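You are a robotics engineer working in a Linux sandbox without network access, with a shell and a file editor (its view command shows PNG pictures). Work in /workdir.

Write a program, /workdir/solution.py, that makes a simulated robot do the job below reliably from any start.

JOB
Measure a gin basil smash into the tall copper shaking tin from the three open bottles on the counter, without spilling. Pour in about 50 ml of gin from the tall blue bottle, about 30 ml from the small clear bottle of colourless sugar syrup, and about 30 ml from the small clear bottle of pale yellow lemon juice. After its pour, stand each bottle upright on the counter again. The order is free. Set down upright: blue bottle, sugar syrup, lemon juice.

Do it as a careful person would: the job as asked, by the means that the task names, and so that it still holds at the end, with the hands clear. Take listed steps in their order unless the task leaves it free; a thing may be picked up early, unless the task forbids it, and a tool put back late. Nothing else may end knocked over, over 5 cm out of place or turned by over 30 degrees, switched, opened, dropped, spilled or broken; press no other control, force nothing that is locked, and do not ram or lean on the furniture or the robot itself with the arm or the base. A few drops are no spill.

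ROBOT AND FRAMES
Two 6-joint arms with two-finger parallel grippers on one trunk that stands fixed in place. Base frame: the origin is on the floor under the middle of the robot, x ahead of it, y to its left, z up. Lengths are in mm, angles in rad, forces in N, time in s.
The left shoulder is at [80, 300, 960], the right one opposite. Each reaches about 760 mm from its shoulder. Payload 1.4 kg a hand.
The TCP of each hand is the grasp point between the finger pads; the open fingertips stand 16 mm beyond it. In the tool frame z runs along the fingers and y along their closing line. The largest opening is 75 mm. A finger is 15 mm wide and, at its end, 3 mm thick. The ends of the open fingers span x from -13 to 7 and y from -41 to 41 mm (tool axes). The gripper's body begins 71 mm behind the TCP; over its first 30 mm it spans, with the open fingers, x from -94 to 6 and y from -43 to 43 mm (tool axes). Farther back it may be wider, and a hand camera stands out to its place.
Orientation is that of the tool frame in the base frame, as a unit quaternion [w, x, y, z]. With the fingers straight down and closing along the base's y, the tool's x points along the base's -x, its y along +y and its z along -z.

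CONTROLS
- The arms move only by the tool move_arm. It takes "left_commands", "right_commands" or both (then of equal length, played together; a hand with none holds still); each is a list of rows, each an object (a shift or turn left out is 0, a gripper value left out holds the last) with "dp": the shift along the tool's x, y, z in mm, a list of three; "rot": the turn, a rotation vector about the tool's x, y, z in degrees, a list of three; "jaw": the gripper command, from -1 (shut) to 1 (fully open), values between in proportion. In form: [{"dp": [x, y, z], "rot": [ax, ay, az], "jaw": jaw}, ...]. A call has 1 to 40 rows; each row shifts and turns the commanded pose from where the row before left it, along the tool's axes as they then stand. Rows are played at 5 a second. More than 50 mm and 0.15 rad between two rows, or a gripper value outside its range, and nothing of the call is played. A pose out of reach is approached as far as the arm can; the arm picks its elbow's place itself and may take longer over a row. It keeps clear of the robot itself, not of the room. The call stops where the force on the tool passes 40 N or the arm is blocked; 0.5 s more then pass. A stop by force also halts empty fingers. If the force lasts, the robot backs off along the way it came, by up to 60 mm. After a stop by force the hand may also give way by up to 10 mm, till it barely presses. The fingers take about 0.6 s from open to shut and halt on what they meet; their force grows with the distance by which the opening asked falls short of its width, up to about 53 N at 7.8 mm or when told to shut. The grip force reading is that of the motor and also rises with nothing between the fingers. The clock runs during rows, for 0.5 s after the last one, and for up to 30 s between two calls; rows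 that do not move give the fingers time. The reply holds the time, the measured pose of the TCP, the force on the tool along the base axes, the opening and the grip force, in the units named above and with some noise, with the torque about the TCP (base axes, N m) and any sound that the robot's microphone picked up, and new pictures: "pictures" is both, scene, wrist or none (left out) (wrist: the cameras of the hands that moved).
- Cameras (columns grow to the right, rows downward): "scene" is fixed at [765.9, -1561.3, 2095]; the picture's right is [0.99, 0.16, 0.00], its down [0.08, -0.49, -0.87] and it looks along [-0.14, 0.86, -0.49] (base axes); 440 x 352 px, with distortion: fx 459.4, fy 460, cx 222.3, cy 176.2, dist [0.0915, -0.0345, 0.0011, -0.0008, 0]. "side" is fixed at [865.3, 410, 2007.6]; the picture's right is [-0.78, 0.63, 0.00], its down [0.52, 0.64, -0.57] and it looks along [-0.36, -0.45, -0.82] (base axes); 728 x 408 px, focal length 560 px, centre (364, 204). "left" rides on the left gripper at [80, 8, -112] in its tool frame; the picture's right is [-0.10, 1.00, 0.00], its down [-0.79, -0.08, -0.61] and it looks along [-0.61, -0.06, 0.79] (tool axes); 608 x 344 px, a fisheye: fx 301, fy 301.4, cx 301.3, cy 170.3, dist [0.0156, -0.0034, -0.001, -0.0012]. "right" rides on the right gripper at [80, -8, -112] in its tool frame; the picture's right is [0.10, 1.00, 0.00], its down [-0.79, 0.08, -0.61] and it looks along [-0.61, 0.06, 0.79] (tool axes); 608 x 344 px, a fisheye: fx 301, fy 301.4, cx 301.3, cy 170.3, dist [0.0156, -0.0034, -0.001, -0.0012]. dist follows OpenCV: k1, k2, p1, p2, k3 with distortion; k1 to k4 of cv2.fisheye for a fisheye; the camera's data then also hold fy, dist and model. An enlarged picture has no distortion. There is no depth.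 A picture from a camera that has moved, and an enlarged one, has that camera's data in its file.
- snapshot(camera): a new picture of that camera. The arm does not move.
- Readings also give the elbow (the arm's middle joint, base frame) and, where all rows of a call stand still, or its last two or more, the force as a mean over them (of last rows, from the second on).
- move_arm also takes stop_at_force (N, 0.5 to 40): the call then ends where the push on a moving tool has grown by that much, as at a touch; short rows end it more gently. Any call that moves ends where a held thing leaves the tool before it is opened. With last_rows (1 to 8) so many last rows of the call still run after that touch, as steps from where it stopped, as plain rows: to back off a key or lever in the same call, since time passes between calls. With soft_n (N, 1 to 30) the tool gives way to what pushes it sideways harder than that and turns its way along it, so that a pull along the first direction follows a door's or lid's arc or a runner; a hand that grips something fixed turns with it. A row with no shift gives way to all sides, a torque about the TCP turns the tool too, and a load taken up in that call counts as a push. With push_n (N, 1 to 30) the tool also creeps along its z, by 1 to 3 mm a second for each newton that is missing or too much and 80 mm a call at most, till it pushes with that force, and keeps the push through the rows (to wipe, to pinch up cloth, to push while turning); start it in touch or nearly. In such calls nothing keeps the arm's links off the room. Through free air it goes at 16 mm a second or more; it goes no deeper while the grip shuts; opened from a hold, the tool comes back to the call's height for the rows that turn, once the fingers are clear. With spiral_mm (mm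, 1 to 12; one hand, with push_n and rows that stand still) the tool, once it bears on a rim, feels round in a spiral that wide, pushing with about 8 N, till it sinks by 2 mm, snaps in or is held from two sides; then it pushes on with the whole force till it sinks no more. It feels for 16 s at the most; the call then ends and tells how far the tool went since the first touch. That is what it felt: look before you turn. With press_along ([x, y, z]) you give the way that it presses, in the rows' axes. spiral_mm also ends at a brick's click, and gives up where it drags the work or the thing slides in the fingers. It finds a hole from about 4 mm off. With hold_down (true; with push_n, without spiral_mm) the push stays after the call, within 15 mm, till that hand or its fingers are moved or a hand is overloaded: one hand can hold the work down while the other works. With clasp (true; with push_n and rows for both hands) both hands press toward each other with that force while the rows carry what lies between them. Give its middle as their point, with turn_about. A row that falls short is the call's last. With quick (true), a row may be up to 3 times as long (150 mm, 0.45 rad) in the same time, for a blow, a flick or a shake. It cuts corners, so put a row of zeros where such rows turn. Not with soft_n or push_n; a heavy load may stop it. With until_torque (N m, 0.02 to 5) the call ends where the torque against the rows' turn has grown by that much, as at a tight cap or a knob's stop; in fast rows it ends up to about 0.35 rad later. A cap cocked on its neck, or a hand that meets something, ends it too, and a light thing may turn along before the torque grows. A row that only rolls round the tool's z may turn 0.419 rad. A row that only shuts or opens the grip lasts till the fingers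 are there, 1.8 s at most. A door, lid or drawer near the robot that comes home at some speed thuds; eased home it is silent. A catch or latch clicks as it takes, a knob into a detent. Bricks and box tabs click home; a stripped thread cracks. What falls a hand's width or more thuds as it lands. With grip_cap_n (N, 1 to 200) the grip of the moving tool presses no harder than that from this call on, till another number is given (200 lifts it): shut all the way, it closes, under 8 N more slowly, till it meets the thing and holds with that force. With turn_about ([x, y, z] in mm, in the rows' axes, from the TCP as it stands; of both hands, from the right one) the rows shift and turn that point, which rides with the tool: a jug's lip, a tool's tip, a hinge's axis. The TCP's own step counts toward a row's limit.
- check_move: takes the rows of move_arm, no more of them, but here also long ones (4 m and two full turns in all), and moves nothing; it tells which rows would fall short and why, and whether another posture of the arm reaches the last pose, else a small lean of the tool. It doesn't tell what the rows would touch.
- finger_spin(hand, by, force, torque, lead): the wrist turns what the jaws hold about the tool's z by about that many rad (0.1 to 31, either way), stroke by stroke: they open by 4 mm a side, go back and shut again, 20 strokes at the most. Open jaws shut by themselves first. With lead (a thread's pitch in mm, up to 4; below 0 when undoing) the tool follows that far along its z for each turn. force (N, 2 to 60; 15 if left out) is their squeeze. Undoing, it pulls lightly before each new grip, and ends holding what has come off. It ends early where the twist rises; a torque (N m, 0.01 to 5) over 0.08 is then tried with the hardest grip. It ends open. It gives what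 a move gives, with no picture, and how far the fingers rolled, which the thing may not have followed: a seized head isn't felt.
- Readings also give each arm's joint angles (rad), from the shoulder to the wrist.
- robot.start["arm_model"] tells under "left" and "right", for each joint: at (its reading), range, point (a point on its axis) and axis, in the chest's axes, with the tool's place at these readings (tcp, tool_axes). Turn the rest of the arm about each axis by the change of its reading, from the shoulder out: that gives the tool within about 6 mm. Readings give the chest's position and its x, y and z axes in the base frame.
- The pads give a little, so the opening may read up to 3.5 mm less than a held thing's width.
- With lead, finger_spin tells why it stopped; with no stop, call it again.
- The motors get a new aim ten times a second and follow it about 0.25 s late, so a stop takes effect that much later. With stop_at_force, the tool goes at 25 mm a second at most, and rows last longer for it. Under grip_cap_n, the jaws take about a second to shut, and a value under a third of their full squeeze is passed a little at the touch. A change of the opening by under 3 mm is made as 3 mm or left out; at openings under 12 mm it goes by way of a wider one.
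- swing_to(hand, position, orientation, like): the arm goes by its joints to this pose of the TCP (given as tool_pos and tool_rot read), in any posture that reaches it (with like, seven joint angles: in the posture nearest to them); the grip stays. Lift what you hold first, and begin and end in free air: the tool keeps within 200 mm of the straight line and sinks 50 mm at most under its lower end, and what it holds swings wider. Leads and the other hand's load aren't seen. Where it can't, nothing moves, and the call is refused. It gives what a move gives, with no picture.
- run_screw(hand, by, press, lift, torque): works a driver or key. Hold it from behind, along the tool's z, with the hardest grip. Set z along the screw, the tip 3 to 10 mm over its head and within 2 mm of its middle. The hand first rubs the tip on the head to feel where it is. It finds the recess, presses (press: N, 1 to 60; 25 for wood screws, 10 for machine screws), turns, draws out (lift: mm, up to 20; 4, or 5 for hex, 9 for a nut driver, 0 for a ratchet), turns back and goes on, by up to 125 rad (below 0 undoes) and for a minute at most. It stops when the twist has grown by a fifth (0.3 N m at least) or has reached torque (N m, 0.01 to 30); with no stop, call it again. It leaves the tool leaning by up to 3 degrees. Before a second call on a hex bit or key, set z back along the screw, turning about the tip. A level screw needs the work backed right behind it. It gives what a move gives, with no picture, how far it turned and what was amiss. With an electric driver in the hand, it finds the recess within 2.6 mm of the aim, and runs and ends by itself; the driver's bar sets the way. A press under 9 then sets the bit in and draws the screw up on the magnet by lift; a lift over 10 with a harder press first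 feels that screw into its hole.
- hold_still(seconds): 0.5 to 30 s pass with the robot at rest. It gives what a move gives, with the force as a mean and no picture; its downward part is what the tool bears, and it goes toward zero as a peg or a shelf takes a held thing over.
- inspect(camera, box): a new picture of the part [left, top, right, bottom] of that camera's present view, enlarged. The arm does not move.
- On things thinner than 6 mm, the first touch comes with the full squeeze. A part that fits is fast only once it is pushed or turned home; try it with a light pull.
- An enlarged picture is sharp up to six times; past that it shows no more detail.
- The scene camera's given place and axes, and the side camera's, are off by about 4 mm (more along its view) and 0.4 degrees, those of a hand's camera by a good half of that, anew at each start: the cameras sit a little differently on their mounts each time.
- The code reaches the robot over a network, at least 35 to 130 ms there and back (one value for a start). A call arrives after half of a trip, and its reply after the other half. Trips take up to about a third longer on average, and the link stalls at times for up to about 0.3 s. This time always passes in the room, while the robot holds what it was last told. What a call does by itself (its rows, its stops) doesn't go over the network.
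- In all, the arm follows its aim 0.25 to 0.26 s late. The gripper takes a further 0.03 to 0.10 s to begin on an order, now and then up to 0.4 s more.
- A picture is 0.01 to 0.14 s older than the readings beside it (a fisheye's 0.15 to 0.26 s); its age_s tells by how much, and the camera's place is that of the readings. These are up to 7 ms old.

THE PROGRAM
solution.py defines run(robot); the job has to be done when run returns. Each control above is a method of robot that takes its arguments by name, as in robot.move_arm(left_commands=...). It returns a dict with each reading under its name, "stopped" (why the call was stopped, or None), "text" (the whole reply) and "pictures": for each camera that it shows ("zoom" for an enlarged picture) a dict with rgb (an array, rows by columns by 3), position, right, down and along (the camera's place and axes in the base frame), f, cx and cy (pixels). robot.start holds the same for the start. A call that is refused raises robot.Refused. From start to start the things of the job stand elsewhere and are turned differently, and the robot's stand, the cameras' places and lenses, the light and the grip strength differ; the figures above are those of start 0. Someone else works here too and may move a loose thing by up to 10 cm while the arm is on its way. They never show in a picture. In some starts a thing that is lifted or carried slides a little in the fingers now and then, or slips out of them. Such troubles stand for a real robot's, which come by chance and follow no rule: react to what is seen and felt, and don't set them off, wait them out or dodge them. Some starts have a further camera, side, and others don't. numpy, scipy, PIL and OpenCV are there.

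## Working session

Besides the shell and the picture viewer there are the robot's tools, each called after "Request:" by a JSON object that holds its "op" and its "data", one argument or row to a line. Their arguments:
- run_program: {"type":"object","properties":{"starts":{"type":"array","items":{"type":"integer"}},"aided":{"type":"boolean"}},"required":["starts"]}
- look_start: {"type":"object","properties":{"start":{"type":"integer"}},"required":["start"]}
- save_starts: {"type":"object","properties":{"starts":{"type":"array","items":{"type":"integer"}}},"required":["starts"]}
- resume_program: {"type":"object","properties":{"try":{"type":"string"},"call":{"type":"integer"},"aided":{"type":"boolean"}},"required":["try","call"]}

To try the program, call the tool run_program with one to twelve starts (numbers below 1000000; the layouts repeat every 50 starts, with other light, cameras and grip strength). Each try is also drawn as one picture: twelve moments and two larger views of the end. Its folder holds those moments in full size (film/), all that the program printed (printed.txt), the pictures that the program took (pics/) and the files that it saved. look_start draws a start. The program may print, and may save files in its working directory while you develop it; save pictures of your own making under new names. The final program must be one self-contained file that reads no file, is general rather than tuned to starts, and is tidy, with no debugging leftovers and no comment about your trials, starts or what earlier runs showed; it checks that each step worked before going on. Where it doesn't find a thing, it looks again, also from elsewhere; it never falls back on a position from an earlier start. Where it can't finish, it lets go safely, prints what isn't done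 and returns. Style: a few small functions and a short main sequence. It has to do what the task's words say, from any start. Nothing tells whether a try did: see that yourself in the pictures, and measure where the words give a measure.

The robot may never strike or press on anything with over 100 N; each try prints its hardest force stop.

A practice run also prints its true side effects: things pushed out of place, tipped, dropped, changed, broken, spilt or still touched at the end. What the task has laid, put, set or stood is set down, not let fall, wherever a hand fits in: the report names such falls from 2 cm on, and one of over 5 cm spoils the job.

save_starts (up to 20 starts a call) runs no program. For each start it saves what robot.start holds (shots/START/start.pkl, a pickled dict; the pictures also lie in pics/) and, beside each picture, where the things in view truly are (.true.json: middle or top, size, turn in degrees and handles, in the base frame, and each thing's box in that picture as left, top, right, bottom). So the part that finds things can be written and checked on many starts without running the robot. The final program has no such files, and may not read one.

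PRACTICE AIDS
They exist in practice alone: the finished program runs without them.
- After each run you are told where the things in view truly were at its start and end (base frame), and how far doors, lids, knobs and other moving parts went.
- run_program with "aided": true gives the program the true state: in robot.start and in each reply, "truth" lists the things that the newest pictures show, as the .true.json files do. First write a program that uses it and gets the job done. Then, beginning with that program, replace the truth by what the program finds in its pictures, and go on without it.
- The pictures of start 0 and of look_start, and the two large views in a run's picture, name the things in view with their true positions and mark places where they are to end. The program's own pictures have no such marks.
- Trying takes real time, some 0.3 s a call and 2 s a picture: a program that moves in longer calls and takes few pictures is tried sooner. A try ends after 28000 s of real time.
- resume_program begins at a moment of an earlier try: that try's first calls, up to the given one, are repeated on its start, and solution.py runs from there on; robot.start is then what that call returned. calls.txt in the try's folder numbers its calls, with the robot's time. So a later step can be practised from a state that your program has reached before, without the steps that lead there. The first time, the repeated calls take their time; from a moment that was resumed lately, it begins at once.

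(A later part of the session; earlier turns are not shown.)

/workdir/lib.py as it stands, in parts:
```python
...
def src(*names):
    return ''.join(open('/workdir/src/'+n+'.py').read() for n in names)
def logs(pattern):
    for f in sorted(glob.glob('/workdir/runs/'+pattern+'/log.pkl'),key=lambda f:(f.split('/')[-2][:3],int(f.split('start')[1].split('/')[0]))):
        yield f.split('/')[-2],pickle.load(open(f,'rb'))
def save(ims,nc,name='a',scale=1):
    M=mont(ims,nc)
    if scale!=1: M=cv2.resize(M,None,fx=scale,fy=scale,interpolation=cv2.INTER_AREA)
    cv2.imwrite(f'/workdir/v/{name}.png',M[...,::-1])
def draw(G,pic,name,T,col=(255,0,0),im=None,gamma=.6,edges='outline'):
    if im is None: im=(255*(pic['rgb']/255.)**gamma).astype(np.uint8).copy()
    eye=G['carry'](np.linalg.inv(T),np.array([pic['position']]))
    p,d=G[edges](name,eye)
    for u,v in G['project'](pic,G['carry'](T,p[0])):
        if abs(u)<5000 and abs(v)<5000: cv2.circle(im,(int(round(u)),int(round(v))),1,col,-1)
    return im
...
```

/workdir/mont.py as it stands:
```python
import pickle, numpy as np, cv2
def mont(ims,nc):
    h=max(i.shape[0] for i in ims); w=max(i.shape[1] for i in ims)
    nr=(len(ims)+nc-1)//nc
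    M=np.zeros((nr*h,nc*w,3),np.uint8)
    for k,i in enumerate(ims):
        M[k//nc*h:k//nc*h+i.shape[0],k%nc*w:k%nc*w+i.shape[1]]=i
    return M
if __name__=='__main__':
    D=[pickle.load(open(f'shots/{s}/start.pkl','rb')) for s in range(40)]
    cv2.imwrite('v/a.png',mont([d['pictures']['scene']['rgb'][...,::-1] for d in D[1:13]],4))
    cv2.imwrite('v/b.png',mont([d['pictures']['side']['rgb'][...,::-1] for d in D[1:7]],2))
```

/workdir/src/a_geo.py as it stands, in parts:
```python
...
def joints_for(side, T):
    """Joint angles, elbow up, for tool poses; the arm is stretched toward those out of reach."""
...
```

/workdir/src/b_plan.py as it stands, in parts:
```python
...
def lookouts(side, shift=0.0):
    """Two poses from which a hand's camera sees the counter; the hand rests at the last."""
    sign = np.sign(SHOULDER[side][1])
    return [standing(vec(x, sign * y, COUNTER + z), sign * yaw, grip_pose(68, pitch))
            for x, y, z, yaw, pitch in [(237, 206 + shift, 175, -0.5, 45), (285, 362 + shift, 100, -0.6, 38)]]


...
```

```bash
cd /workdir; cat src/f_find.py src/g_level.py src/h_steps.py src/x_dev.py; cat lib.py
```

```text
# ---------------------------------------------------------------- finding the things

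GRID = vec(*combinations(np.arange(330, 860, 4), np.arange(-420, 420, 4)), COUNTER)       # where the things may stand
ZONE = vec(*combinations([360, 830], [-400, 400], [COUNTER, COUNTER + 240]))
TINTED = {"gin": (0, 281), "tin": (30, 175), "lemon": (0, 55)}      # the heights between which a thing has its colour


def tints(picture):
    """How much each pixel has the colour of the gin bottle, of copper and of lemon juice."""
    colour = cv2.GaussianBlur(np.log(picture["rgb"].astype(np.float32) + 10), (0, 0), 1)
    red, yellow = [c - np.median(c) for c in np.moveaxis(-np.diff(colour, axis=2), 2, 0)]
    tint = {"gin": -red, "tin": red - np.abs(yellow - 0.6 * red) / 2, "lemon": np.minimum(yellow - 1.5 * np.abs(red), 1.2 - yellow)}
    return {name: np.clip(t / 0.3 - 0.2, 0, 1) for name, t in tint.items()}


def tint_score(picture, name, pixels):
    """How well the thing's colour fills these outlines, and no more; where gin or tin hide it, half counts."""
    tint, heights = tints(picture), outline(name, np.array([[1000, 0, 1000]]))[0, 0, :, 2]
    pixels = pixels[:, (heights >= TINTED[name][0]) & (heights <= TINTED[name][1])].astype(np.float32)
    centre = pixels.mean(axis=1, keepdims=True)
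    def mean(image, scale):
        return cv2.remap(image, centre + scale * (pixels - centre), None, cv2.INTER_NEAREST).mean(axis=1)
    filled = np.maximum(tint[name], np.maximum(tint["gin"], tint["tin"]) / 2)
    return (mean(filled, 0.45) + mean(filled, 0.85)) / 2 - mean(tint[name], 1.3)


def covered(picture, places):
    """The pixels that the things at places fill."""
    mask = np.zeros(picture["rgb"].shape[:2], np.uint8)
    for name, place in places.items():
        rings = [circle(r + 5, h, np.linspace(0, 6, 22)) + place for r, h in SHAPE[name]]
        for pair in zip(rings, rings[1:]):
            cv2.fillConvexPoly(mask, cv2.convexHull(project(picture, np.concatenate(pair)).astype(np.int32)), 1)
    return mask > 0


def evidence(picture, name, known):
    """For each place of the grid, how well a picture shows the thing there, apart from the known things."""
    pixels, directions = trace(picture, {name: 0}, pose(GRID))
    score = edge_score(np.where(covered(picture, known), 0.15, widen(edge_maps(picture, 3), 1)), pixels, directions)
    return score + (tint_score(picture, name, pixels) * (0.5 if name == "lemon" else 0.8) if name in TINTED else 0)


def overview(robot, camera):
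    return robot.inspect(camera=camera, box=box_in(robot.start["pictures"][camera], ZONE))["pictures"]["zoom"]


def best_place(name, scores, least):
    """The place of the grid that scores highest, if it stands out."""
    best = scores.argmax()
    print('  find', name, round(float(scores[best]), 2), round(float(scores[norm(GRID - GRID[best], axis=1) > 40].max()), 2))  # dev
    if scores[best] < least or scores[norm(GRID - GRID[best], axis=1) > 40].max() > 0.96 * scores[best]:
        raise Trouble(f"the {name} was not found")
    return GRID[best]


def align(picture, known, bounds):
    """The motion that brings the known things to where a picture shows them, and how well they fit there."""
    frame, facing = pose(known["tin"]), vec(0, 0, bearing(known["tin"] - picture["position"]))
    seen, score = fit(picture, {name: place - known["tin"] for name, place in known.items()}, frame, pose(picture["position"], facing), np.array(bounds))
    return seen @ inv(frame), score


def survey(robot, hands, belief, shift):
    """Find gin and tin by their colour in the scene camera, align all other cameras by them, and find the clear bottles in all."""
    pictures = []
    for hand in hands.values():
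        hand.set_jaw(-1)
        for T in lookouts(hand.side, shift):
            hand.follow(paced(hand.side, [hand.aim + belief[hand.side], joints_for(hand.side, T)]))
            pictures.append(hand.look())
        hand.set_jaw(1)
    views = [overview(robot, "scene")]
    keep('survey', views[0], pictures=pictures)  # dev
    known = {name: best_place(name, evidence(views[0], name, {}), 0.7) for name in ("gin", "tin")}
    for name, place in known.items():
        belief.set_place(name, place)
    for picture in pictures:
        motion, score = align(picture, known, [25, 25, 16, 7, 9, 2])
        print('  align', round(float(score), 2), end='')  # dev
        if score > 0.2:
            views.append(carried(picture, inv(motion)))
            for name, place in known.items():
                belief.sight(picture, name, motion @ pose(place))
    if "side" in robot.start["pictures"]:
        picture = overview(robot, "side")
        views.append(carried(picture, inv(align(picture, known, [25, 25, 8, 1, 1, 0.5])[0])))
    error = np.mean([belief.places()[name] - place for name, place in known.items()], axis=0)
    for name in ("lemon", "syrup"):
        scores = [np.float32(evidence(view, name, known)).reshape(len(set(GRID[:, 1])), -1) for view in views]
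        total = np.mean([cv2.dilate(s, cv2.getStructuringElement(cv2.MORPH_ELLIPSE, (5, 5))) + 0.1 * s for s in scores], axis=0).ravel()
        known[name] = best_place(name, total * np.all([norm(GRID - place, axis=1) > 60 for place in known.values()], axis=0), 0.2)
        belief.set_place(name, known[name] + error)
    print('  errors', {k: (v - true_places().get(k, v))[:2] for k, v in belief.places().items()}, np.degrees(belief.mean[:12]))  # dev
    return known["tin"]


def watch_tin(robot, place):
    """Make sure that the tin is still where the scene camera saw it."""
    scores = evidence(overview(robot, "scene"), "tin", {})
    if scores.max() > max(scores[norm(GRID - place, axis=1) < 7].max() + 0.2, 0.85):
        raise Trouble("the tin has been moved")


# ---------------------------------------------------------------- reading a held bottle

LEVELS = np.arange(14, 125, 0.2)


def level_scores(picture, name, up):
    """How clearly a picture (in the bottle's frame) shows the liquid's edge at each level."""
    ring = circle(BORE[name][0], 0, bearing(picture["position"]) + np.linspace(-1.2, 1.2, 72))
    points = ring + (LEVELS[:, None, None] - (ring @ up / up[2])[:, None]) * UP
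    strip = cv2.remap(np.log(picture["rgb"].astype(np.float32) + 25), project(picture, points).astype(np.float32), None, cv2.INTER_LINEAR)
    step = np.gradient(cv2.GaussianBlur(strip, (0, 0), 0.7, sigmaY=2), axis=0)
    along = norm(cv2.blur(step, (11, 1)), axis=2)
    return (along / np.sqrt(cv2.blur((step ** 2).sum(axis=2), (11, 21)) + 2e-5)).mean(axis=1)


def slid(grip):
    """The height on a bottle at which the fingers hold it."""
    return inv(grip)[2, 3]


def fit_held(pictures, name, grip):
    """The held bottle's frame in the tool frame."""
    maps = np.mean([edge_maps(picture, 8) for picture in pictures], axis=0)
    return fit(pictures[0], {name: 0}, grip @ pose(-4 * UP), grip @ pose(slid(grip) * UP), np.array([5, 4, 10, 2, 9, 0]), 4000, maps, close_outline)


def gauge(hand, upright):
    name, pictures, ups = hand.held, [], []
    truths = []  # dev
    for T in gauging(upright):
        hand.swing(T)
        picture = hand.look(box_round(hand.measured() @ GRIPS[name][0], 34, -20, 130), wait=2)
        pictures.append(carried(picture, inv(picture["tool"])))
        ups.append(picture["tool"][2, :3])
        truths.append(dict(TRUE.get(name, {})))  # dev
    before = hand.grip  # dev
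    hand.grip, score = fit_held(pictures, name, hand.grip)
    scores = np.array([sum(level_scores(carried(picture, inv(hand.grip)), name, up @ hand.grip[:3, :3] + [0, lean, 0]) for picture, up in zip(pictures, ups))
                       for lean in np.linspace(-0.07, 0.07, 9)]) / 2
    level = LEVELS[scores.max(axis=0).argmax()]
    LOG.append(dict(tag='level', name=name, side=hand.side, pictures=pictures, ups=ups, grip=hand.grip, before=before, level=level, t=hand.reply['t'], truths=truths))  # dev
    print('  level %.1f score %.2f/%.2f lean %d fit %.2f' % (level, scores.max(), scores[:, np.abs(LEVELS - level) > 3].max(), scores.max(axis=1).argmax() - 4, score), inv(hand.grip)[:3, 3], np.degrees(turn_of(inv(GRIPS[name][0]) @ hand.grip)), [round(float(SHAPE[name][-1, 1] / 2 - (inv(p['tool'] @ hand.grip) @ (t['centre'] + [1]))[2]), 1) for p, t in zip(pictures, truths) if t])  # dev
    return np.pi * BORE[name][0] ** 2 * (level - BORE[name][1]) / 1000 if scores.max() > 0.75 else None


# ---------------------------------------------------------------- picking and placing

def look_at(hand, name):
    """Find a standing thing exactly, from a little way off."""
    place = hand.belief.places()[name]
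    picture = hand.look(box_round(pose(place), 50, -25, SHAPE[name][-1, 1] + 10))
    seen, score = fit_standing(picture, name, place, 25)
    keep('stand', picture, name=name, B=seen, place=place)  # dev
    if score < 0.3:
        raise Trouble(f"the {name} is not standing where it was")
    hand.belief.set_place(name, place)
    hand.belief.sight(picture, name, seen)
    print('  look', name, hand.side, round(float(score), 2), hand.belief[name] - place[:2], 'err', hand.belief[name] - true_places().get(name, place)[:2], np.degrees(hand.belief[hand.side]))  # dev
    return hand.belief.places()[name]


def grasp(hand, name, yaw, grip):
    hand.travel(standing(hand.belief.places()[name] - 125 * heading(yaw), yaw, LOOKING))
    place = look_at(hand, name)
    hand.go(standing(place - 45 * heading(yaw), yaw, grip), 5)
    hand.settle()
    guess = pose(place, yaw * UP)
    picture = hand.look(box_round(guess, 40, -10, 190))
    seen, score = fit(picture, {name: 0}, guess, guess @ pose(60 * UP), np.array([5, 10, 5, 2, 2, 0]), 4000)
    keep('near', picture, name=name, B=seen, guess=guess)  # dev
    print('  near', round(float(score), 2), (inv(guess) @ seen @ pose(60 * UP))[:3, 3] - 60 * UP)  # dev
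    place = carry(guess, carry(inv(guess) @ seen, 60 * UP[None]) * [0, 1, 0])[0]
    hand.belief.set_place(name, place)
    hand.go(standing(place, yaw, grip), 5, hand.trim)
    hand.settle()
    hand.held, hand.grip = name, grip
    hand.set_jaw(-1)
    print('  gap', hand.reply[hand.side + '_finger_gap'])  # dev
    if not hand.holds():
        raise Trouble("the fingers closed on nothing")


def let_go(hand):
    """Open the fingers and draw back from what they held."""
    hand.set_jaw(1)
    hand.held, hand.grip = None, None
    back = -heading(bearing(hand.goal()[:3, 2]))
    hand.go(pose(60 * back) @ hand.goal(), 5)
    hand.go(pose(65 * back + 15 * UP) @ hand.goal(), 4)


def stand_down(hand, waiting, twist=0.0):
    name = hand.held
    spot, yaw = choose_spot(hand.side, name, hand.belief.places(), hand.grip, waiting, twist)
    print(' put', name, spot[:2] - hand.belief[name])  # dev
    hand.belief.set_place(name, spot)
    hand.travel(standing(spot, yaw, hand.grip), lower=True)
    let_go(hand)
    look_at(hand, name)


def rest(hand):
    if norm((hand.goal() - lookouts(hand.side)[-1])[:3, 3]) > 70:
        hand.travel(lookouts(hand.side)[-1])


# ---------------------------------------------------------------- pouring

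def retained(name, tilts):
    """How many ml stay in a bottle at these tilts."""
    shape, (bore, floor) = SHAPE[name], BORE[name]
    heights = np.arange(floor, shape[-1, 1])
    r = np.interp(heights, *shape.T[::-1]) - shape[2, 0] + bore
    c = np.clip((r[-1] - (shape[-1, 1] - heights) / np.tan(tilts)[:, None]) / r, -1, 1)
    return (r ** 2 * (np.arccos(c) - c * np.sqrt(1 - c ** 2))).sum(axis=1) / 1000


def tilt_for(name, volume, amount):
    """The tilt at which one tip pours about that amount from a bottle that holds volume."""
    tilts = np.radians(np.arange(105, 60, -0.5))
    excess = (amount + np.sqrt(amount ** 2 + 4 * amount * SLUGGISH[name])) / 2
    return np.interp(volume - excess, retained(name, tilts), tilts)


SLUGGISH = {"gin": 60, "syrup": 60, "lemon": 60}


class Dose:
    """The measuring of one liquid, in short tips; each tip teaches how far the next has to go."""

    def __init__(self, name):
        self.name, self.full, self.volume, self.tilt = name, None, None, None
        self.offset, self.twist = np.radians(-2), 0.0

    def missing(self):
        return DOSE[self.name] - (0 if self.full is None else self.full - self.volume)

    def done(self):
        return self.missing() < 2.5

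    def note(self, volume):
        if self.full is None:
            self.full = volume
        if self.tilt is not None:
            print('  TIP', self.name, 'vol %.1f over %.2f offset %.2f got %.1f' % (self.volume, np.degrees(self.tilt - tilt_for(self.name, self.volume, 0)), np.degrees(self.offset), self.volume - volume))  # dev
            self.offset = np.clip(self.tilt - tilt_for(self.name, self.volume, max(self.volume - volume, 0.3)), -0.1, 0.12)
        self.volume, self.tilt = volume, None

    def next_tilt(self):
        self.tilt = tilt_for(self.name, self.volume, min(self.missing(), max(8, self.missing() / 2))) + self.offset
        return self.tilt


def tip(hand, way, ready, tilt):
    """Tip the bottle over the tin for a moment, and bring it upright again."""
    arc = tilted(hand.held, hand.grip, *way, tilt - 0.35 * np.array([1, 0.75, 0.54, 0.36, 0.22, 0.11, 0.04, 0, 0, 0, 0, 0, 0, 0.15, 0.45, 0.8]))
    below = pose(-30 * UP) @ ready
    hand.swing(ready)
    LOG.append(dict(tag='tip', name=hand.held, tilt=tilt, way=way, side=hand.side, offsets=hand.belief[hand.side], tin=hand.belief['tin'], true=dict(TRUE)))  # dev
    hand.follow(joints_for(hand.side, np.concatenate([between(ready, arc[0], 11), arc[1:], between(arc[-1], below, 12), between(below, ready, 2)])))


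def pour(hand, dose, tin_seen):
    """Tip the gripped bottle till the dose is out, or till it has to be gripped anew."""
    _, way, ready = plan_pour(hand.side, dose.name, hand.belief.places(), hand.grip)
    print('  lip', way[0] - hand.belief.places()['tin'], np.degrees(way[2] - way[1]).round(), 'tin err', hand.belief['tin'] - true_places().get('tin', UP)[:2])  # dev
    height = slid(hand.grip)
    hand.travel(ready)
    for _ in range(12):
        volume = gauge(hand, ready)
        dose.twist = 0.55 if volume is None else 0.0
        if volume is None:
            break
        dose.note(volume)
        if dose.done() or slid(hand.grip) > height + 9:
            break
        watch_tin(hand.robot, tin_seen)
        tip(hand, way, ready, dose.next_tilt())


def serve(hands, doses, tin_seen):
    """Take the bottle that is best taken next, pour from it if that can be done from there, and stand it down again."""
    places = hands["left"].belief.places()
    prospects = {name: prospect(name, places) for name, dose in doses.items() if not dose.done()}
    name = max(prospects, key=lambda name: prospects[name][0] + 5 * (name == "gin"))
    (merit, side, grip), dose = prospects[name], doses[name]
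    room, yaw = plan_reach(side, name, places, grip, dose.twist)
    print('serve', name, side, round(merit), round(slid(grip)), 't', hands[side].reply['t'])  # dev
    if room < MARGIN:
        raise Trouble(f"no hand gets at the {name}")
    rest(hands["left" if side == "right" else "right"])
    grasp(hands[side], name, yaw, grip)
    if merit > -25:
        pour(hands[side], dose, tin_seen)
    stand_down(hands[side], [name for name, dose in doses.items() if not dose.done()], dose.twist)


def withdraw(hand):
    """Stand down what the hand holds, and go clear of everything."""
    if hand.holds() and hand.load:
        stand_down(hand, [])
    elif hand.held:
        let_go(hand)
    rest(hand)


def run(robot):
    note(robot.start)  # dev
    belief = Belief()
    hands = {side: Hand(robot, side, belief) for side in SHOULDER}
    doses = {name: Dose(name) for name in DOSE}
    for attempt in range(6):
        try:
            tin_seen = survey(robot, hands, belief, shift=[0, -40, 30][attempt % 3])
            for _ in range(25):
                if not all(dose.done() for dose in doses.values()):
                    serve(hands, doses, tin_seen)
        except Trouble as trouble:
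            print("Trouble:", trouble)
        finally:  # dev
            dump()  # dev
        for hand in hands.values():
            with contextlib.suppress(Trouble):
                withdraw(hand)
        if all(dose.done() for dose in doses.values()):
            break
    for dose in doses.values():
        print(f"{dose.name}: {DOSE[dose.name] - dose.missing():.0f} of {DOSE[dose.name]:.0f} ml poured", "" if dose.done() else "- not done")


import pickle, time
np.set_printoptions(precision=1, suppress=True, linewidth=200)
NAMES={'gin':'gin bottle','syrup':'sugar syrup bottle','lemon':'lemon juice bottle','tin':'copper tin'}
TRUE = {}
LOG = []
def note(r):
    if r.get('stopped'): print('   note', r.get('t'), r['stopped'])
    extra = [l for l in r['text'].split('\n') if any(w in l for w in ('sound', 'thud', 'heard', 'short'))]
    if extra: print('   note', r.get('t'), extra)
    for t in r.get('truth', []):
        for k, n in NAMES.items():
            if t['name'] == n:
                TRUE[k] = t
def true_places():
    return {k: np.array(t['centre'][:2] + [940.0]) for k, t in TRUE.items()}
def keep(tag, picture, **more):
    if picture is not None:
        LOG.append(dict(tag=tag, pic=picture, true=dict(TRUE), **more))
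def dump():
    pickle.dump(LOG, open('log.pkl', 'wb'))
import pickle,glob,sys,cv2,numpy as np
from mont import mont
def src(*names):
    return ''.join(open('/workdir/src/'+n+'.py').read() for n in names)
def logs(pattern):
    for f in sorted(glob.glob('/workdir/runs/'+pattern+'/log.pkl'),key=lambda f:(f.split('/')[-2][:3],int(f.split('start')[1].split('/')[0]))):
        yield f.split('/')[-2],pickle.load(open(f,'rb'))
def save(ims,nc,name='a',scale=1):
    M=mont(ims,nc)
    if scale!=1: M=cv2.resize(M,None,fx=scale,fy=scale,interpolation=cv2.INTER_AREA)
    cv2.imwrite(f'/workdir/v/{name}.png',M[...,::-1])
def draw(G,pic,name,T,col=(255,0,0),im=None,gamma=.6,edges='outline'):
    if im is None: im=(255*(pic['rgb']/255.)**gamma).astype(np.uint8).copy()
    eye=G['carry'](np.linalg.inv(T),np.array([pic['position']]))
    p,d=G[edges](name,eye)
    for u,v in G['project'](pic,G['carry'](T,p[0])):
        if abs(u)<5000 and abs(v)<5000: cv2.circle(im,(int(round(u)),int(round(v))),1,col,-1)
    return im
def truepose(G,e,name):
    c=np.array(e['true'][name]['centre'][:2]+[940.])
    return G['pose'](c,[0,0,G['bearing'](c-e['pic']['position'])])
np.set_printoptions(precision=1,suppress=True,linewidth=200)
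def rectify(G,pic,T,top,k=4,w=45,gamma=.5,grid=True):
    """view on the silhouette surface: column = radius (signed) of the cylinder whose tangent this is"""
    eye=G['carry'](np.linalg.inv(T),np.array([pic['position']]))[0]
    r,h=np.meshgrid(np.arange(-w,w,1/k),np.arange(top+10,-15,-1/k))
    a=G['bearing'](eye)+np.arccos(r/np.hypot(*eye[:2]))*-1
    P=G['carry'](T,G['circle'](r,h,a).reshape(-1,3)); px=G['project'](pic,P).reshape(r.shape+(2,)).astype(np.float32)
    im=cv2.remap(pic['rgb'],px[...,0],px[...,1],cv2.INTER_CUBIC); im=(255*(im/255.)**gamma).astype(np.uint8)
    if grid:
        for y in range(0,int(top)+10,10):
            v=int((top+10-y)*k); im[v,::6]=(255,255,0); cv2.putText(im,str(y),(0,v),0,.35,(255,255,0))
        for x in range(-40,41,10): im[::6,int((x+w)*k)]=(255,255,0)
    return im
```

```bash
cd /workdir; ls runs | tail -20; cat > t9.py <<'E'
from lib import *
G={}; exec(src('a_geo','b_plan','d_cam','e_fit'),G)
ims=[]
for n,L in logs('036_*'):
    E=[e for e in L if e['tag']=='level']
    print(n,[(e['name'],e['side'],round(e['level'],1)) for e in E])
    seen=set()
    for e in E:
        if (e['name']) in seen: continue
        seen.add(e['name'])
        for p in e['pictures']:
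            ims.append(draw(G,p,e['name'],e['grip'],edges='close_outline',gamma=.7)); print(p['rgb'].shape,p['f'])
save(ims[:8],4,scale=.6)
E
python3 t9.py
```

```text
030_start7
031_start7
032_start1
032_start4
032_start8
033_start1
033_start13
033_start17
033_start20
033_start28
033_start3
034_start0
035_start1
035_start3
036_start1
036_start3
037_start13
037_start17
037_start28
037_start3
036_start1 [('gin', 'right', np.float64(79.6)), ('gin', 'right', np.float64(87.2)), ('gin', 'right', np.float64(80.2)), ('gin', 'right', np.float64(88.6)), ('gin', 'right', np.float64(86.2)), ('gin', 'right', np.float64(85.6)), ('gin', 'right', np.float64(78.2)), ('gin', 'right', np.float64(67.6)), ('gin', 'right', np.float64(69.0)), ('gin', 'right', np.float64(64.2)), ('gin', 'right', np.float64(52.8)), ('syrup', 'right', np.float64(59.6)), ('syrup', 'right', np.float64(59.6)), ('syrup', 'right', np.float64(60.4)), ('syrup', 'right', np.float64(59.8)), ('syrup', 'right', np.float64(55.8)), ('syrup', 'right', np.float64(50.0)), ('syrup', 'right', np.float64(44.8))]
(608, 608, 3) 457.1
(608, 608, 3) 455.4
(608, 608, 3) 453.1
(608, 608, 3) 452.6
036_start3 [('gin', 'right', np.float64(84.0)), ('gin', 'right', np.float64(87.4)), ('gin', 'right', np.float64(86.2)), ('gin', 'right', np.float64(85.4)), ('gin', 'right', np.float64(80.2)), ('gin', 'right', np.float64(78.0)), ('gin', 'right', np.float64(71.4)), ('gin', 'right', np.float64(71.0)), ('gin', 'right', np.float64(57.0)), ('syrup', 'right', np.float64(37.2)), ('syrup', 'right', np.float64(99.6)), ('syrup', 'right', np.float64(36.6)), ('syrup', 'right', np.float64(39.6))]
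(608, 608, 3) 453.1
(608, 608, 3) 452.7
(608, 608, 3) 451.9
(608, 608, 3) 448.8
```

View /workdir/v/a.png

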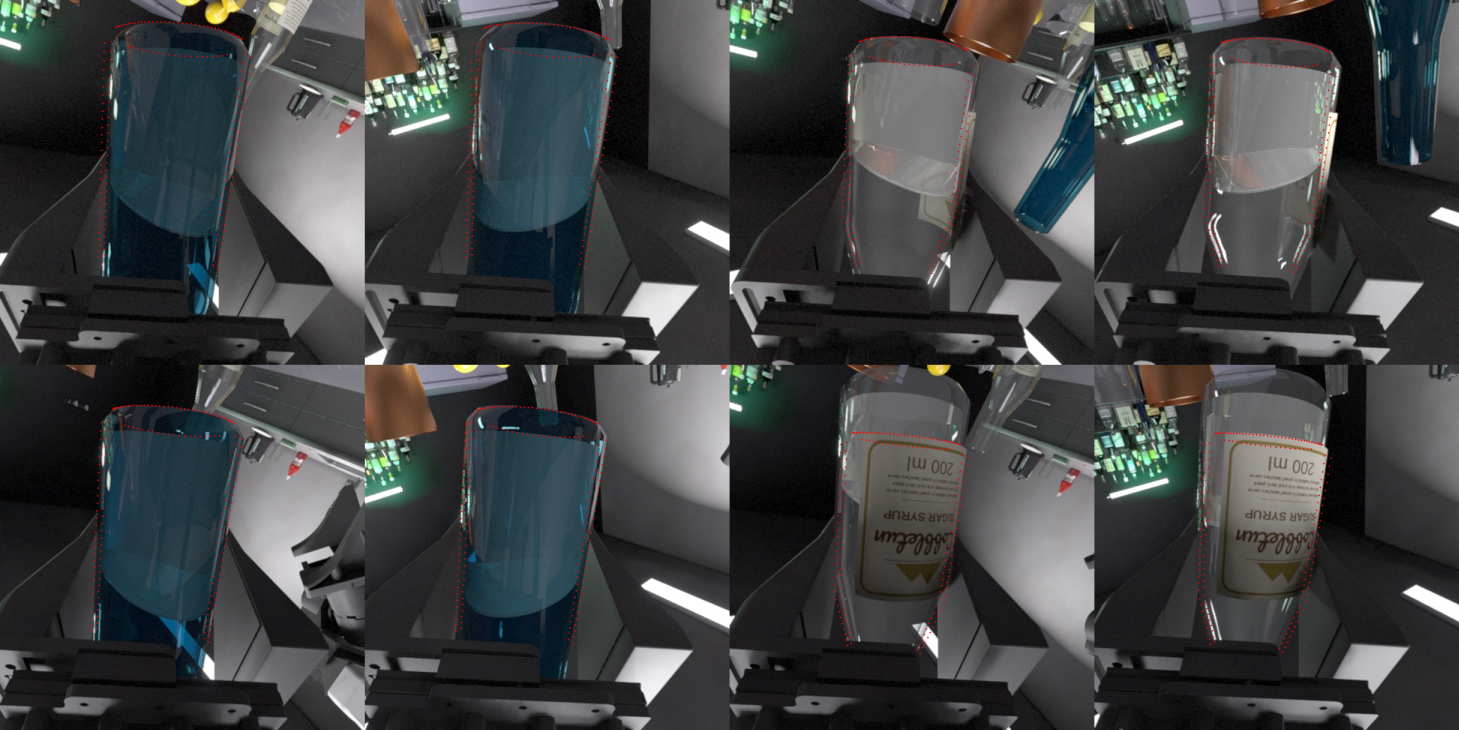

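```bash
cd /workdir; python3 - <<'E'
from lib import *
for n,L in logs('036_start1'):
    e=[e for e in L if e['tag']=='level'][0]; print(e['truths'][0]); print({k:v for k,v in e['pictures'][0].items() if k!='rgb'})
E
ls runs/036_start1; tail -30 runs/036_start1/printed.txt | cut -c1-200; cat t7.py | head -40
```

```text
{'name': 'gin bottle', 'centre': [316.0, 17.0, 1244.0], 'size': [65.0, 65.0, 281.0], 'yaw': 146.0, 'tilt': 21, 'foot_top_z': [1099.0, 1388.0]}
{'position': array([  80.2,   -7.2, -112.8]), 'right': array([ 0.1,  1. , -0. ]), 'down': array([-0.8,  0.1, -0.6]), 'along': array([-0.6,  0.1,  0.8]), 'f': 457.1, 'cx': 275.9, 'cy': 306.8, 'age_s': 0.225, 'side': 'right', 'angles': array([ 1. , -0.2,  1.8,  0.2,  2.1, -0.2]), 'tool': array([[  -0. ,   -0.5,    0.9,  349.4],
       [  -0.3,    0.8,    0.5,    5.9],
       [  -0.9,   -0.3,   -0.2, 1175. ],
       [   0. ,    0. ,    0. ,    1. ]])}
calls.txt
film
film.png
log.pkl
pics
printed.txt
solution.py
  lip [ 11.4 -11.2 257. ] 90.0 tin err [9.6 9.5]
  level 59.6 score 1.47/0.82 lean 0 fit 0.45 [-0.  -1.2 63. ] [-0.2 -1.4 -0. ] [-8.9, -7.4]
  level 59.6 score 1.46/0.79 lean 0 fit 0.47 [-0.  -1.4 63.2] [-0.  -1.5  0. ] [-8.9, -8.0]
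  TIP syrup vol 114.5 over 0.69 offset -2.00 got 0.0
  level 60.4 score 1.39/0.73 lean 1 fit 0.49 [-1.6 -2.9 63.7] [-0.8 -1.4 -0. ] [-9.3, -8.4]
  TIP syrup vol 114.5 over 3.08 offset 0.39 got -1.8
  level 59.8 score 1.46/0.78 lean 1 fit 0.48 [-1.4 -2.6 63.4] [-0.8 -1.4 -0. ] [-9.7, -7.6]
  TIP syrup vol 116.3 over 5.56 offset 2.78 got 1.3
  level 55.8 score 1.50/0.85 lean 1 fit 0.47 [-3.4 -2.6 64.1] [-0.7 -1.7 -0. ] [-10.2, -8.8]
  TIP syrup vol 114.9 over 7.62 offset 4.90 got 8.8
  level 50.0 score 1.52/0.80 lean 0 fit 0.49 [-5.1 -1.9 64.7] [-0.7 -2.  -0. ] [-10.6, -9.7]
  TIP syrup vol 106.1 over 7.90 offset 5.68 got 12.8
  level 44.8 score 1.62/0.86 lean 1 fit 0.40 [ 0.2 -3.1 59.6] [-0.5  0.7 -0. ] [-9.6, -8.4]
  TIP syrup vol 93.3 over 7.32 offset 5.44 got 11.5
 put syrup [0. 0.]
  look syrup right 0.45 [-13.    3.3] err [12.3  8.2] [ 0.  -0.3  0.6 -2.8 -1.1  0. ]
serve lemon left 19 56 t 606.9
Trouble: the lemon is not standing where it was
  find gin 1.01 0.8
  find tin 1.24 0.92
  align 0.0  align 0.04  align 0.22  align 0.3  find lemon 0.64 0.4
  find syrup 0.36 0.23
  errors {'gin': array([10.3, 12.3]), 'syrup': array([11.7, 16.3]), 'lemon': array([8.7, 5.3]), 'tin': array([11.2, 10.3])} [ 0.1  0.1  0.   2.4  0.2 -3.7  0.  -0.6  0.9 -2.9 -1.1  0.1]
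serve lemon left 19 56 t 875.8
Trouble: the lemon is not standing where it was
   note 947.0 ['right hand out of reach, approached as far as the arm can: row 6 (row 6: joint 4 at its end (1 is at the shoulder); short by 19.0 mm and 0.035 rad)']
Trouble: the arm fell short
gin: 74 of 50 ml poured 
syrup: 33 of 30 ml poured 
lemon: 0 of 30 ml poured - not done
# calibration against the truth (033: survey + stand + near pictures, true offsets from 'cal')
from lib import *
import time
from scipy.optimize import least_squares
from multiprocessing import Pool
cv2.setNumThreads(1)
exec(src('a_geo','b_plan','d_cam','e_fit','f_belief'))
def true_dq(L):
    E=[e for e in L if e['tag']=='cal']
    if len(E)<6: return None
    s=E[0]['side']; Q=np.array([joints_for(s,e['read']) for e in E]); C=np.array([e['true']['centre'] for e in E]); TL=np.array([e['true']['tilt'] for e in E])
    def res(x):
        B=tool_at(s,Q+np.radians(x[:6]))@grip_pose(94,19)@pose([x[6],x[7],x[8]+98],np.radians([x[9],x[10],0]))
        return np.r_[(carry(B,np.array([[0,0,42.5]]))[:,0]-C).ravel(),(np.degrees(np.arccos(B[:,2,2]))-TL)*2*(TL>20),x[:6]/2,x[6:9]/[3,1,4],x[9:11]/[.5,2]]
    return s,least_squares(res,np.zeros(11),loss='soft_l1',f_scale=2).x[:6]
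def job(a):
    n,L=a; o=n+'\n'
    from lay import layout
    P=layout(int(n.split('start')[1])); rng=np.random.default_rng(1)
    b=Belief(); sh=rng.normal(0,14,3)*[1,1,0]
    b.set_places({k:P[k]+sh+rng.normal(0,2,3) for k in ('gin','tin')},3,18)
    for e in L:
        if e['tag']=='survey':
            p=dict(carried(e['pic'],inv(e['read'])),side=e['side'],angles=joints_for(e['side'],e['read']))
            t=time.time(); b.sight(p,['gin','tin'],.2)
            o+=f"  {e['side']} {b.last[0]:.2f} |x| {b.last[1]:.1f} {time.time()-t:.1f}s gin {b['gin']-P['gin'][:2]} tin {b['tin']-P['tin'][:2]} sd {np.sqrt(np.diag(b.spread))[18:]} {np.degrees(b.mean[:12])}\n"
    r=true_dq(L)
    if r:
        s,dq=r; _,way,ready=plan_pour(s,'gin',P,GRIPS['gin'][0]); T=tilted('gin',GRIPS['gin'][0],*way,1.5)
        B=tool_at(s,joints_for(s,T)-b[s]+np.radians(dq))@GRIPS['gin'][0]
        o+=f"  true {s} {dq} lip err {carry(B,281*UP[None])[0]-way[0]+np.r_[b['tin']-P['tin'][:2],0]} tilt err {np.degrees(np.arccos(B[2,2])-1.5):.1f}"
    return o
print('\n'.join(Pool(2).map(job,list(logs('033*')))))
```

```bash
cd /workdir; python3 - <<'E'
from lib import *
exec(src('a_geo','b_plan'))
s=pickle.load(open('shots/1/start.pkl','rb'))
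for side in ('left','right'):
    print([np.degrees(j['range']).round().tolist() for j in s['arm_model'][side]['joints']] if 'joints' in s['arm_model'][side] else s['arm_model'][side])
    for sh in (0,-40,30): print(side,sh,[np.degrees(joints_for(side,T)).round() for T in lookouts(side,sh)])
print({k:(v.get('dist'),v.get('fy'),v['f']) for k,v in s['pictures'].items()})
E
```

```text
{'at': [-0.00506, 0.0836, 0.0, 1.52577, 1.52681, 1.57254, -0.00367], 'range': [[-2.58309, 3.01942], [-1.53589, 2.05949], [0.0, 0.0], [0.03491, 3.05433], [-1.53589, 1.53589], [0.03491, 3.10669], [-2.05949, 2.05949]], 'point': [[60.0, 300.0, -40.9], [80.0, 300.1, 0.0], [80.0, 300.1, 0.0], [102.0, 300.2, 263.1], [349.2, 301.4, 313.6], [389.1, 301.7, 239.8], [349.8, 301.5, 204.3]], 'axis': [[0.0, 0.0, -1.0], [-0.005, 1.0, 0.0], [0.0, 0.0, 0.0], [-0.005, 1.0, 0.0], [-0.005, 1.0, 0.0], [1.0, 0.005, 0.0055], [-0.0055, -0.0017, 1.0]], 'slides': [False, False, False, False, False, False, False], 'tcp': [306.5, 301.7, 73.1], 'tool_axes': [[-1.0, -0.0013, -0.0055], [-0.0013, 1.0, 0.0017], [0.0055, 0.0017, -1.0]]}
left 0 [array([-27., -27.,  82.,  80.,  91.,   1.]), array([ 40., -19.,  98.,  82., 139.,  66.])]
left -40 [array([-42., -24.,  81.,  79.,  80., -10.]), array([ 29., -27., 104.,  73., 135.,  51.])]
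left 30 [array([-13., -29.,  82.,  82., 101.,  11.]), array([ 46., -13.,  93.,  88., 141.,  75.])]
{'at': [-0.63251, 0.02409, 0.0, 1.58424, 1.53048, 1.57324, -0.62762], 'range': [[-2.58309, 3.01942], [-1.53589, 2.05949], [0.0, 0.0], [0.03491, 3.05433], [-1.53589, 1.53589], [0.03491, 3.10669], [-2.05949, 2.05949]], 'point': [[60.0, -300.0, -40.9], [76.1, -311.8, 0.0], [76.1, -311.8, 0.0], [81.3, -315.6, 263.9], [280.6, -461.6, 314.7], [312.6, -485.1, 240.8], [280.8, -461.9, 205.4]], 'axis': [[0.0, 0.0, 1.0], [0.5911, 0.8066, 0.0], [0.0, 0.0, 0.0], [0.5911, 0.8066, 0.0], [0.5911, 0.8066, 0.0], [-0.8066, 0.5911, -0.0027], [0.0008, -0.0036, -1.0]], 'slides': [False, False, False, False, False, False, False], 'tcp': [236.9, -462.2, 74.3], 'tool_axes': [[-1.0, 0.0048, -0.0008], [0.0048, 1.0, -0.0036], [0.0008, -0.0036, -1.0]]}
right 0 [array([ 27., -27.,  82.,  80.,  89.,  -1.]), array([-40., -19.,  98.,  82.,  41., -66.])]
right -40 [array([ 42., -24.,  81.,  79., 100.,  10.]), array([-29., -27., 104.,  73.,  45., -51.])]
right 30 [array([ 13., -29.,  82.,  82.,  79., -11.]), array([-46., -13.,  93.,  88.,  39., -75.])]
{'scene': (array([ 0.1, -0. ,  0. , -0. ,  0. ]), 460.0, 459.4), 'right': (array([ 0., -0., -0., -0.]), 301.4, 301.0), 'left': (array([ 0., -0., -0., -0.]), 301.4, 301.0), 'side': (None, None, 560.5)}
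```

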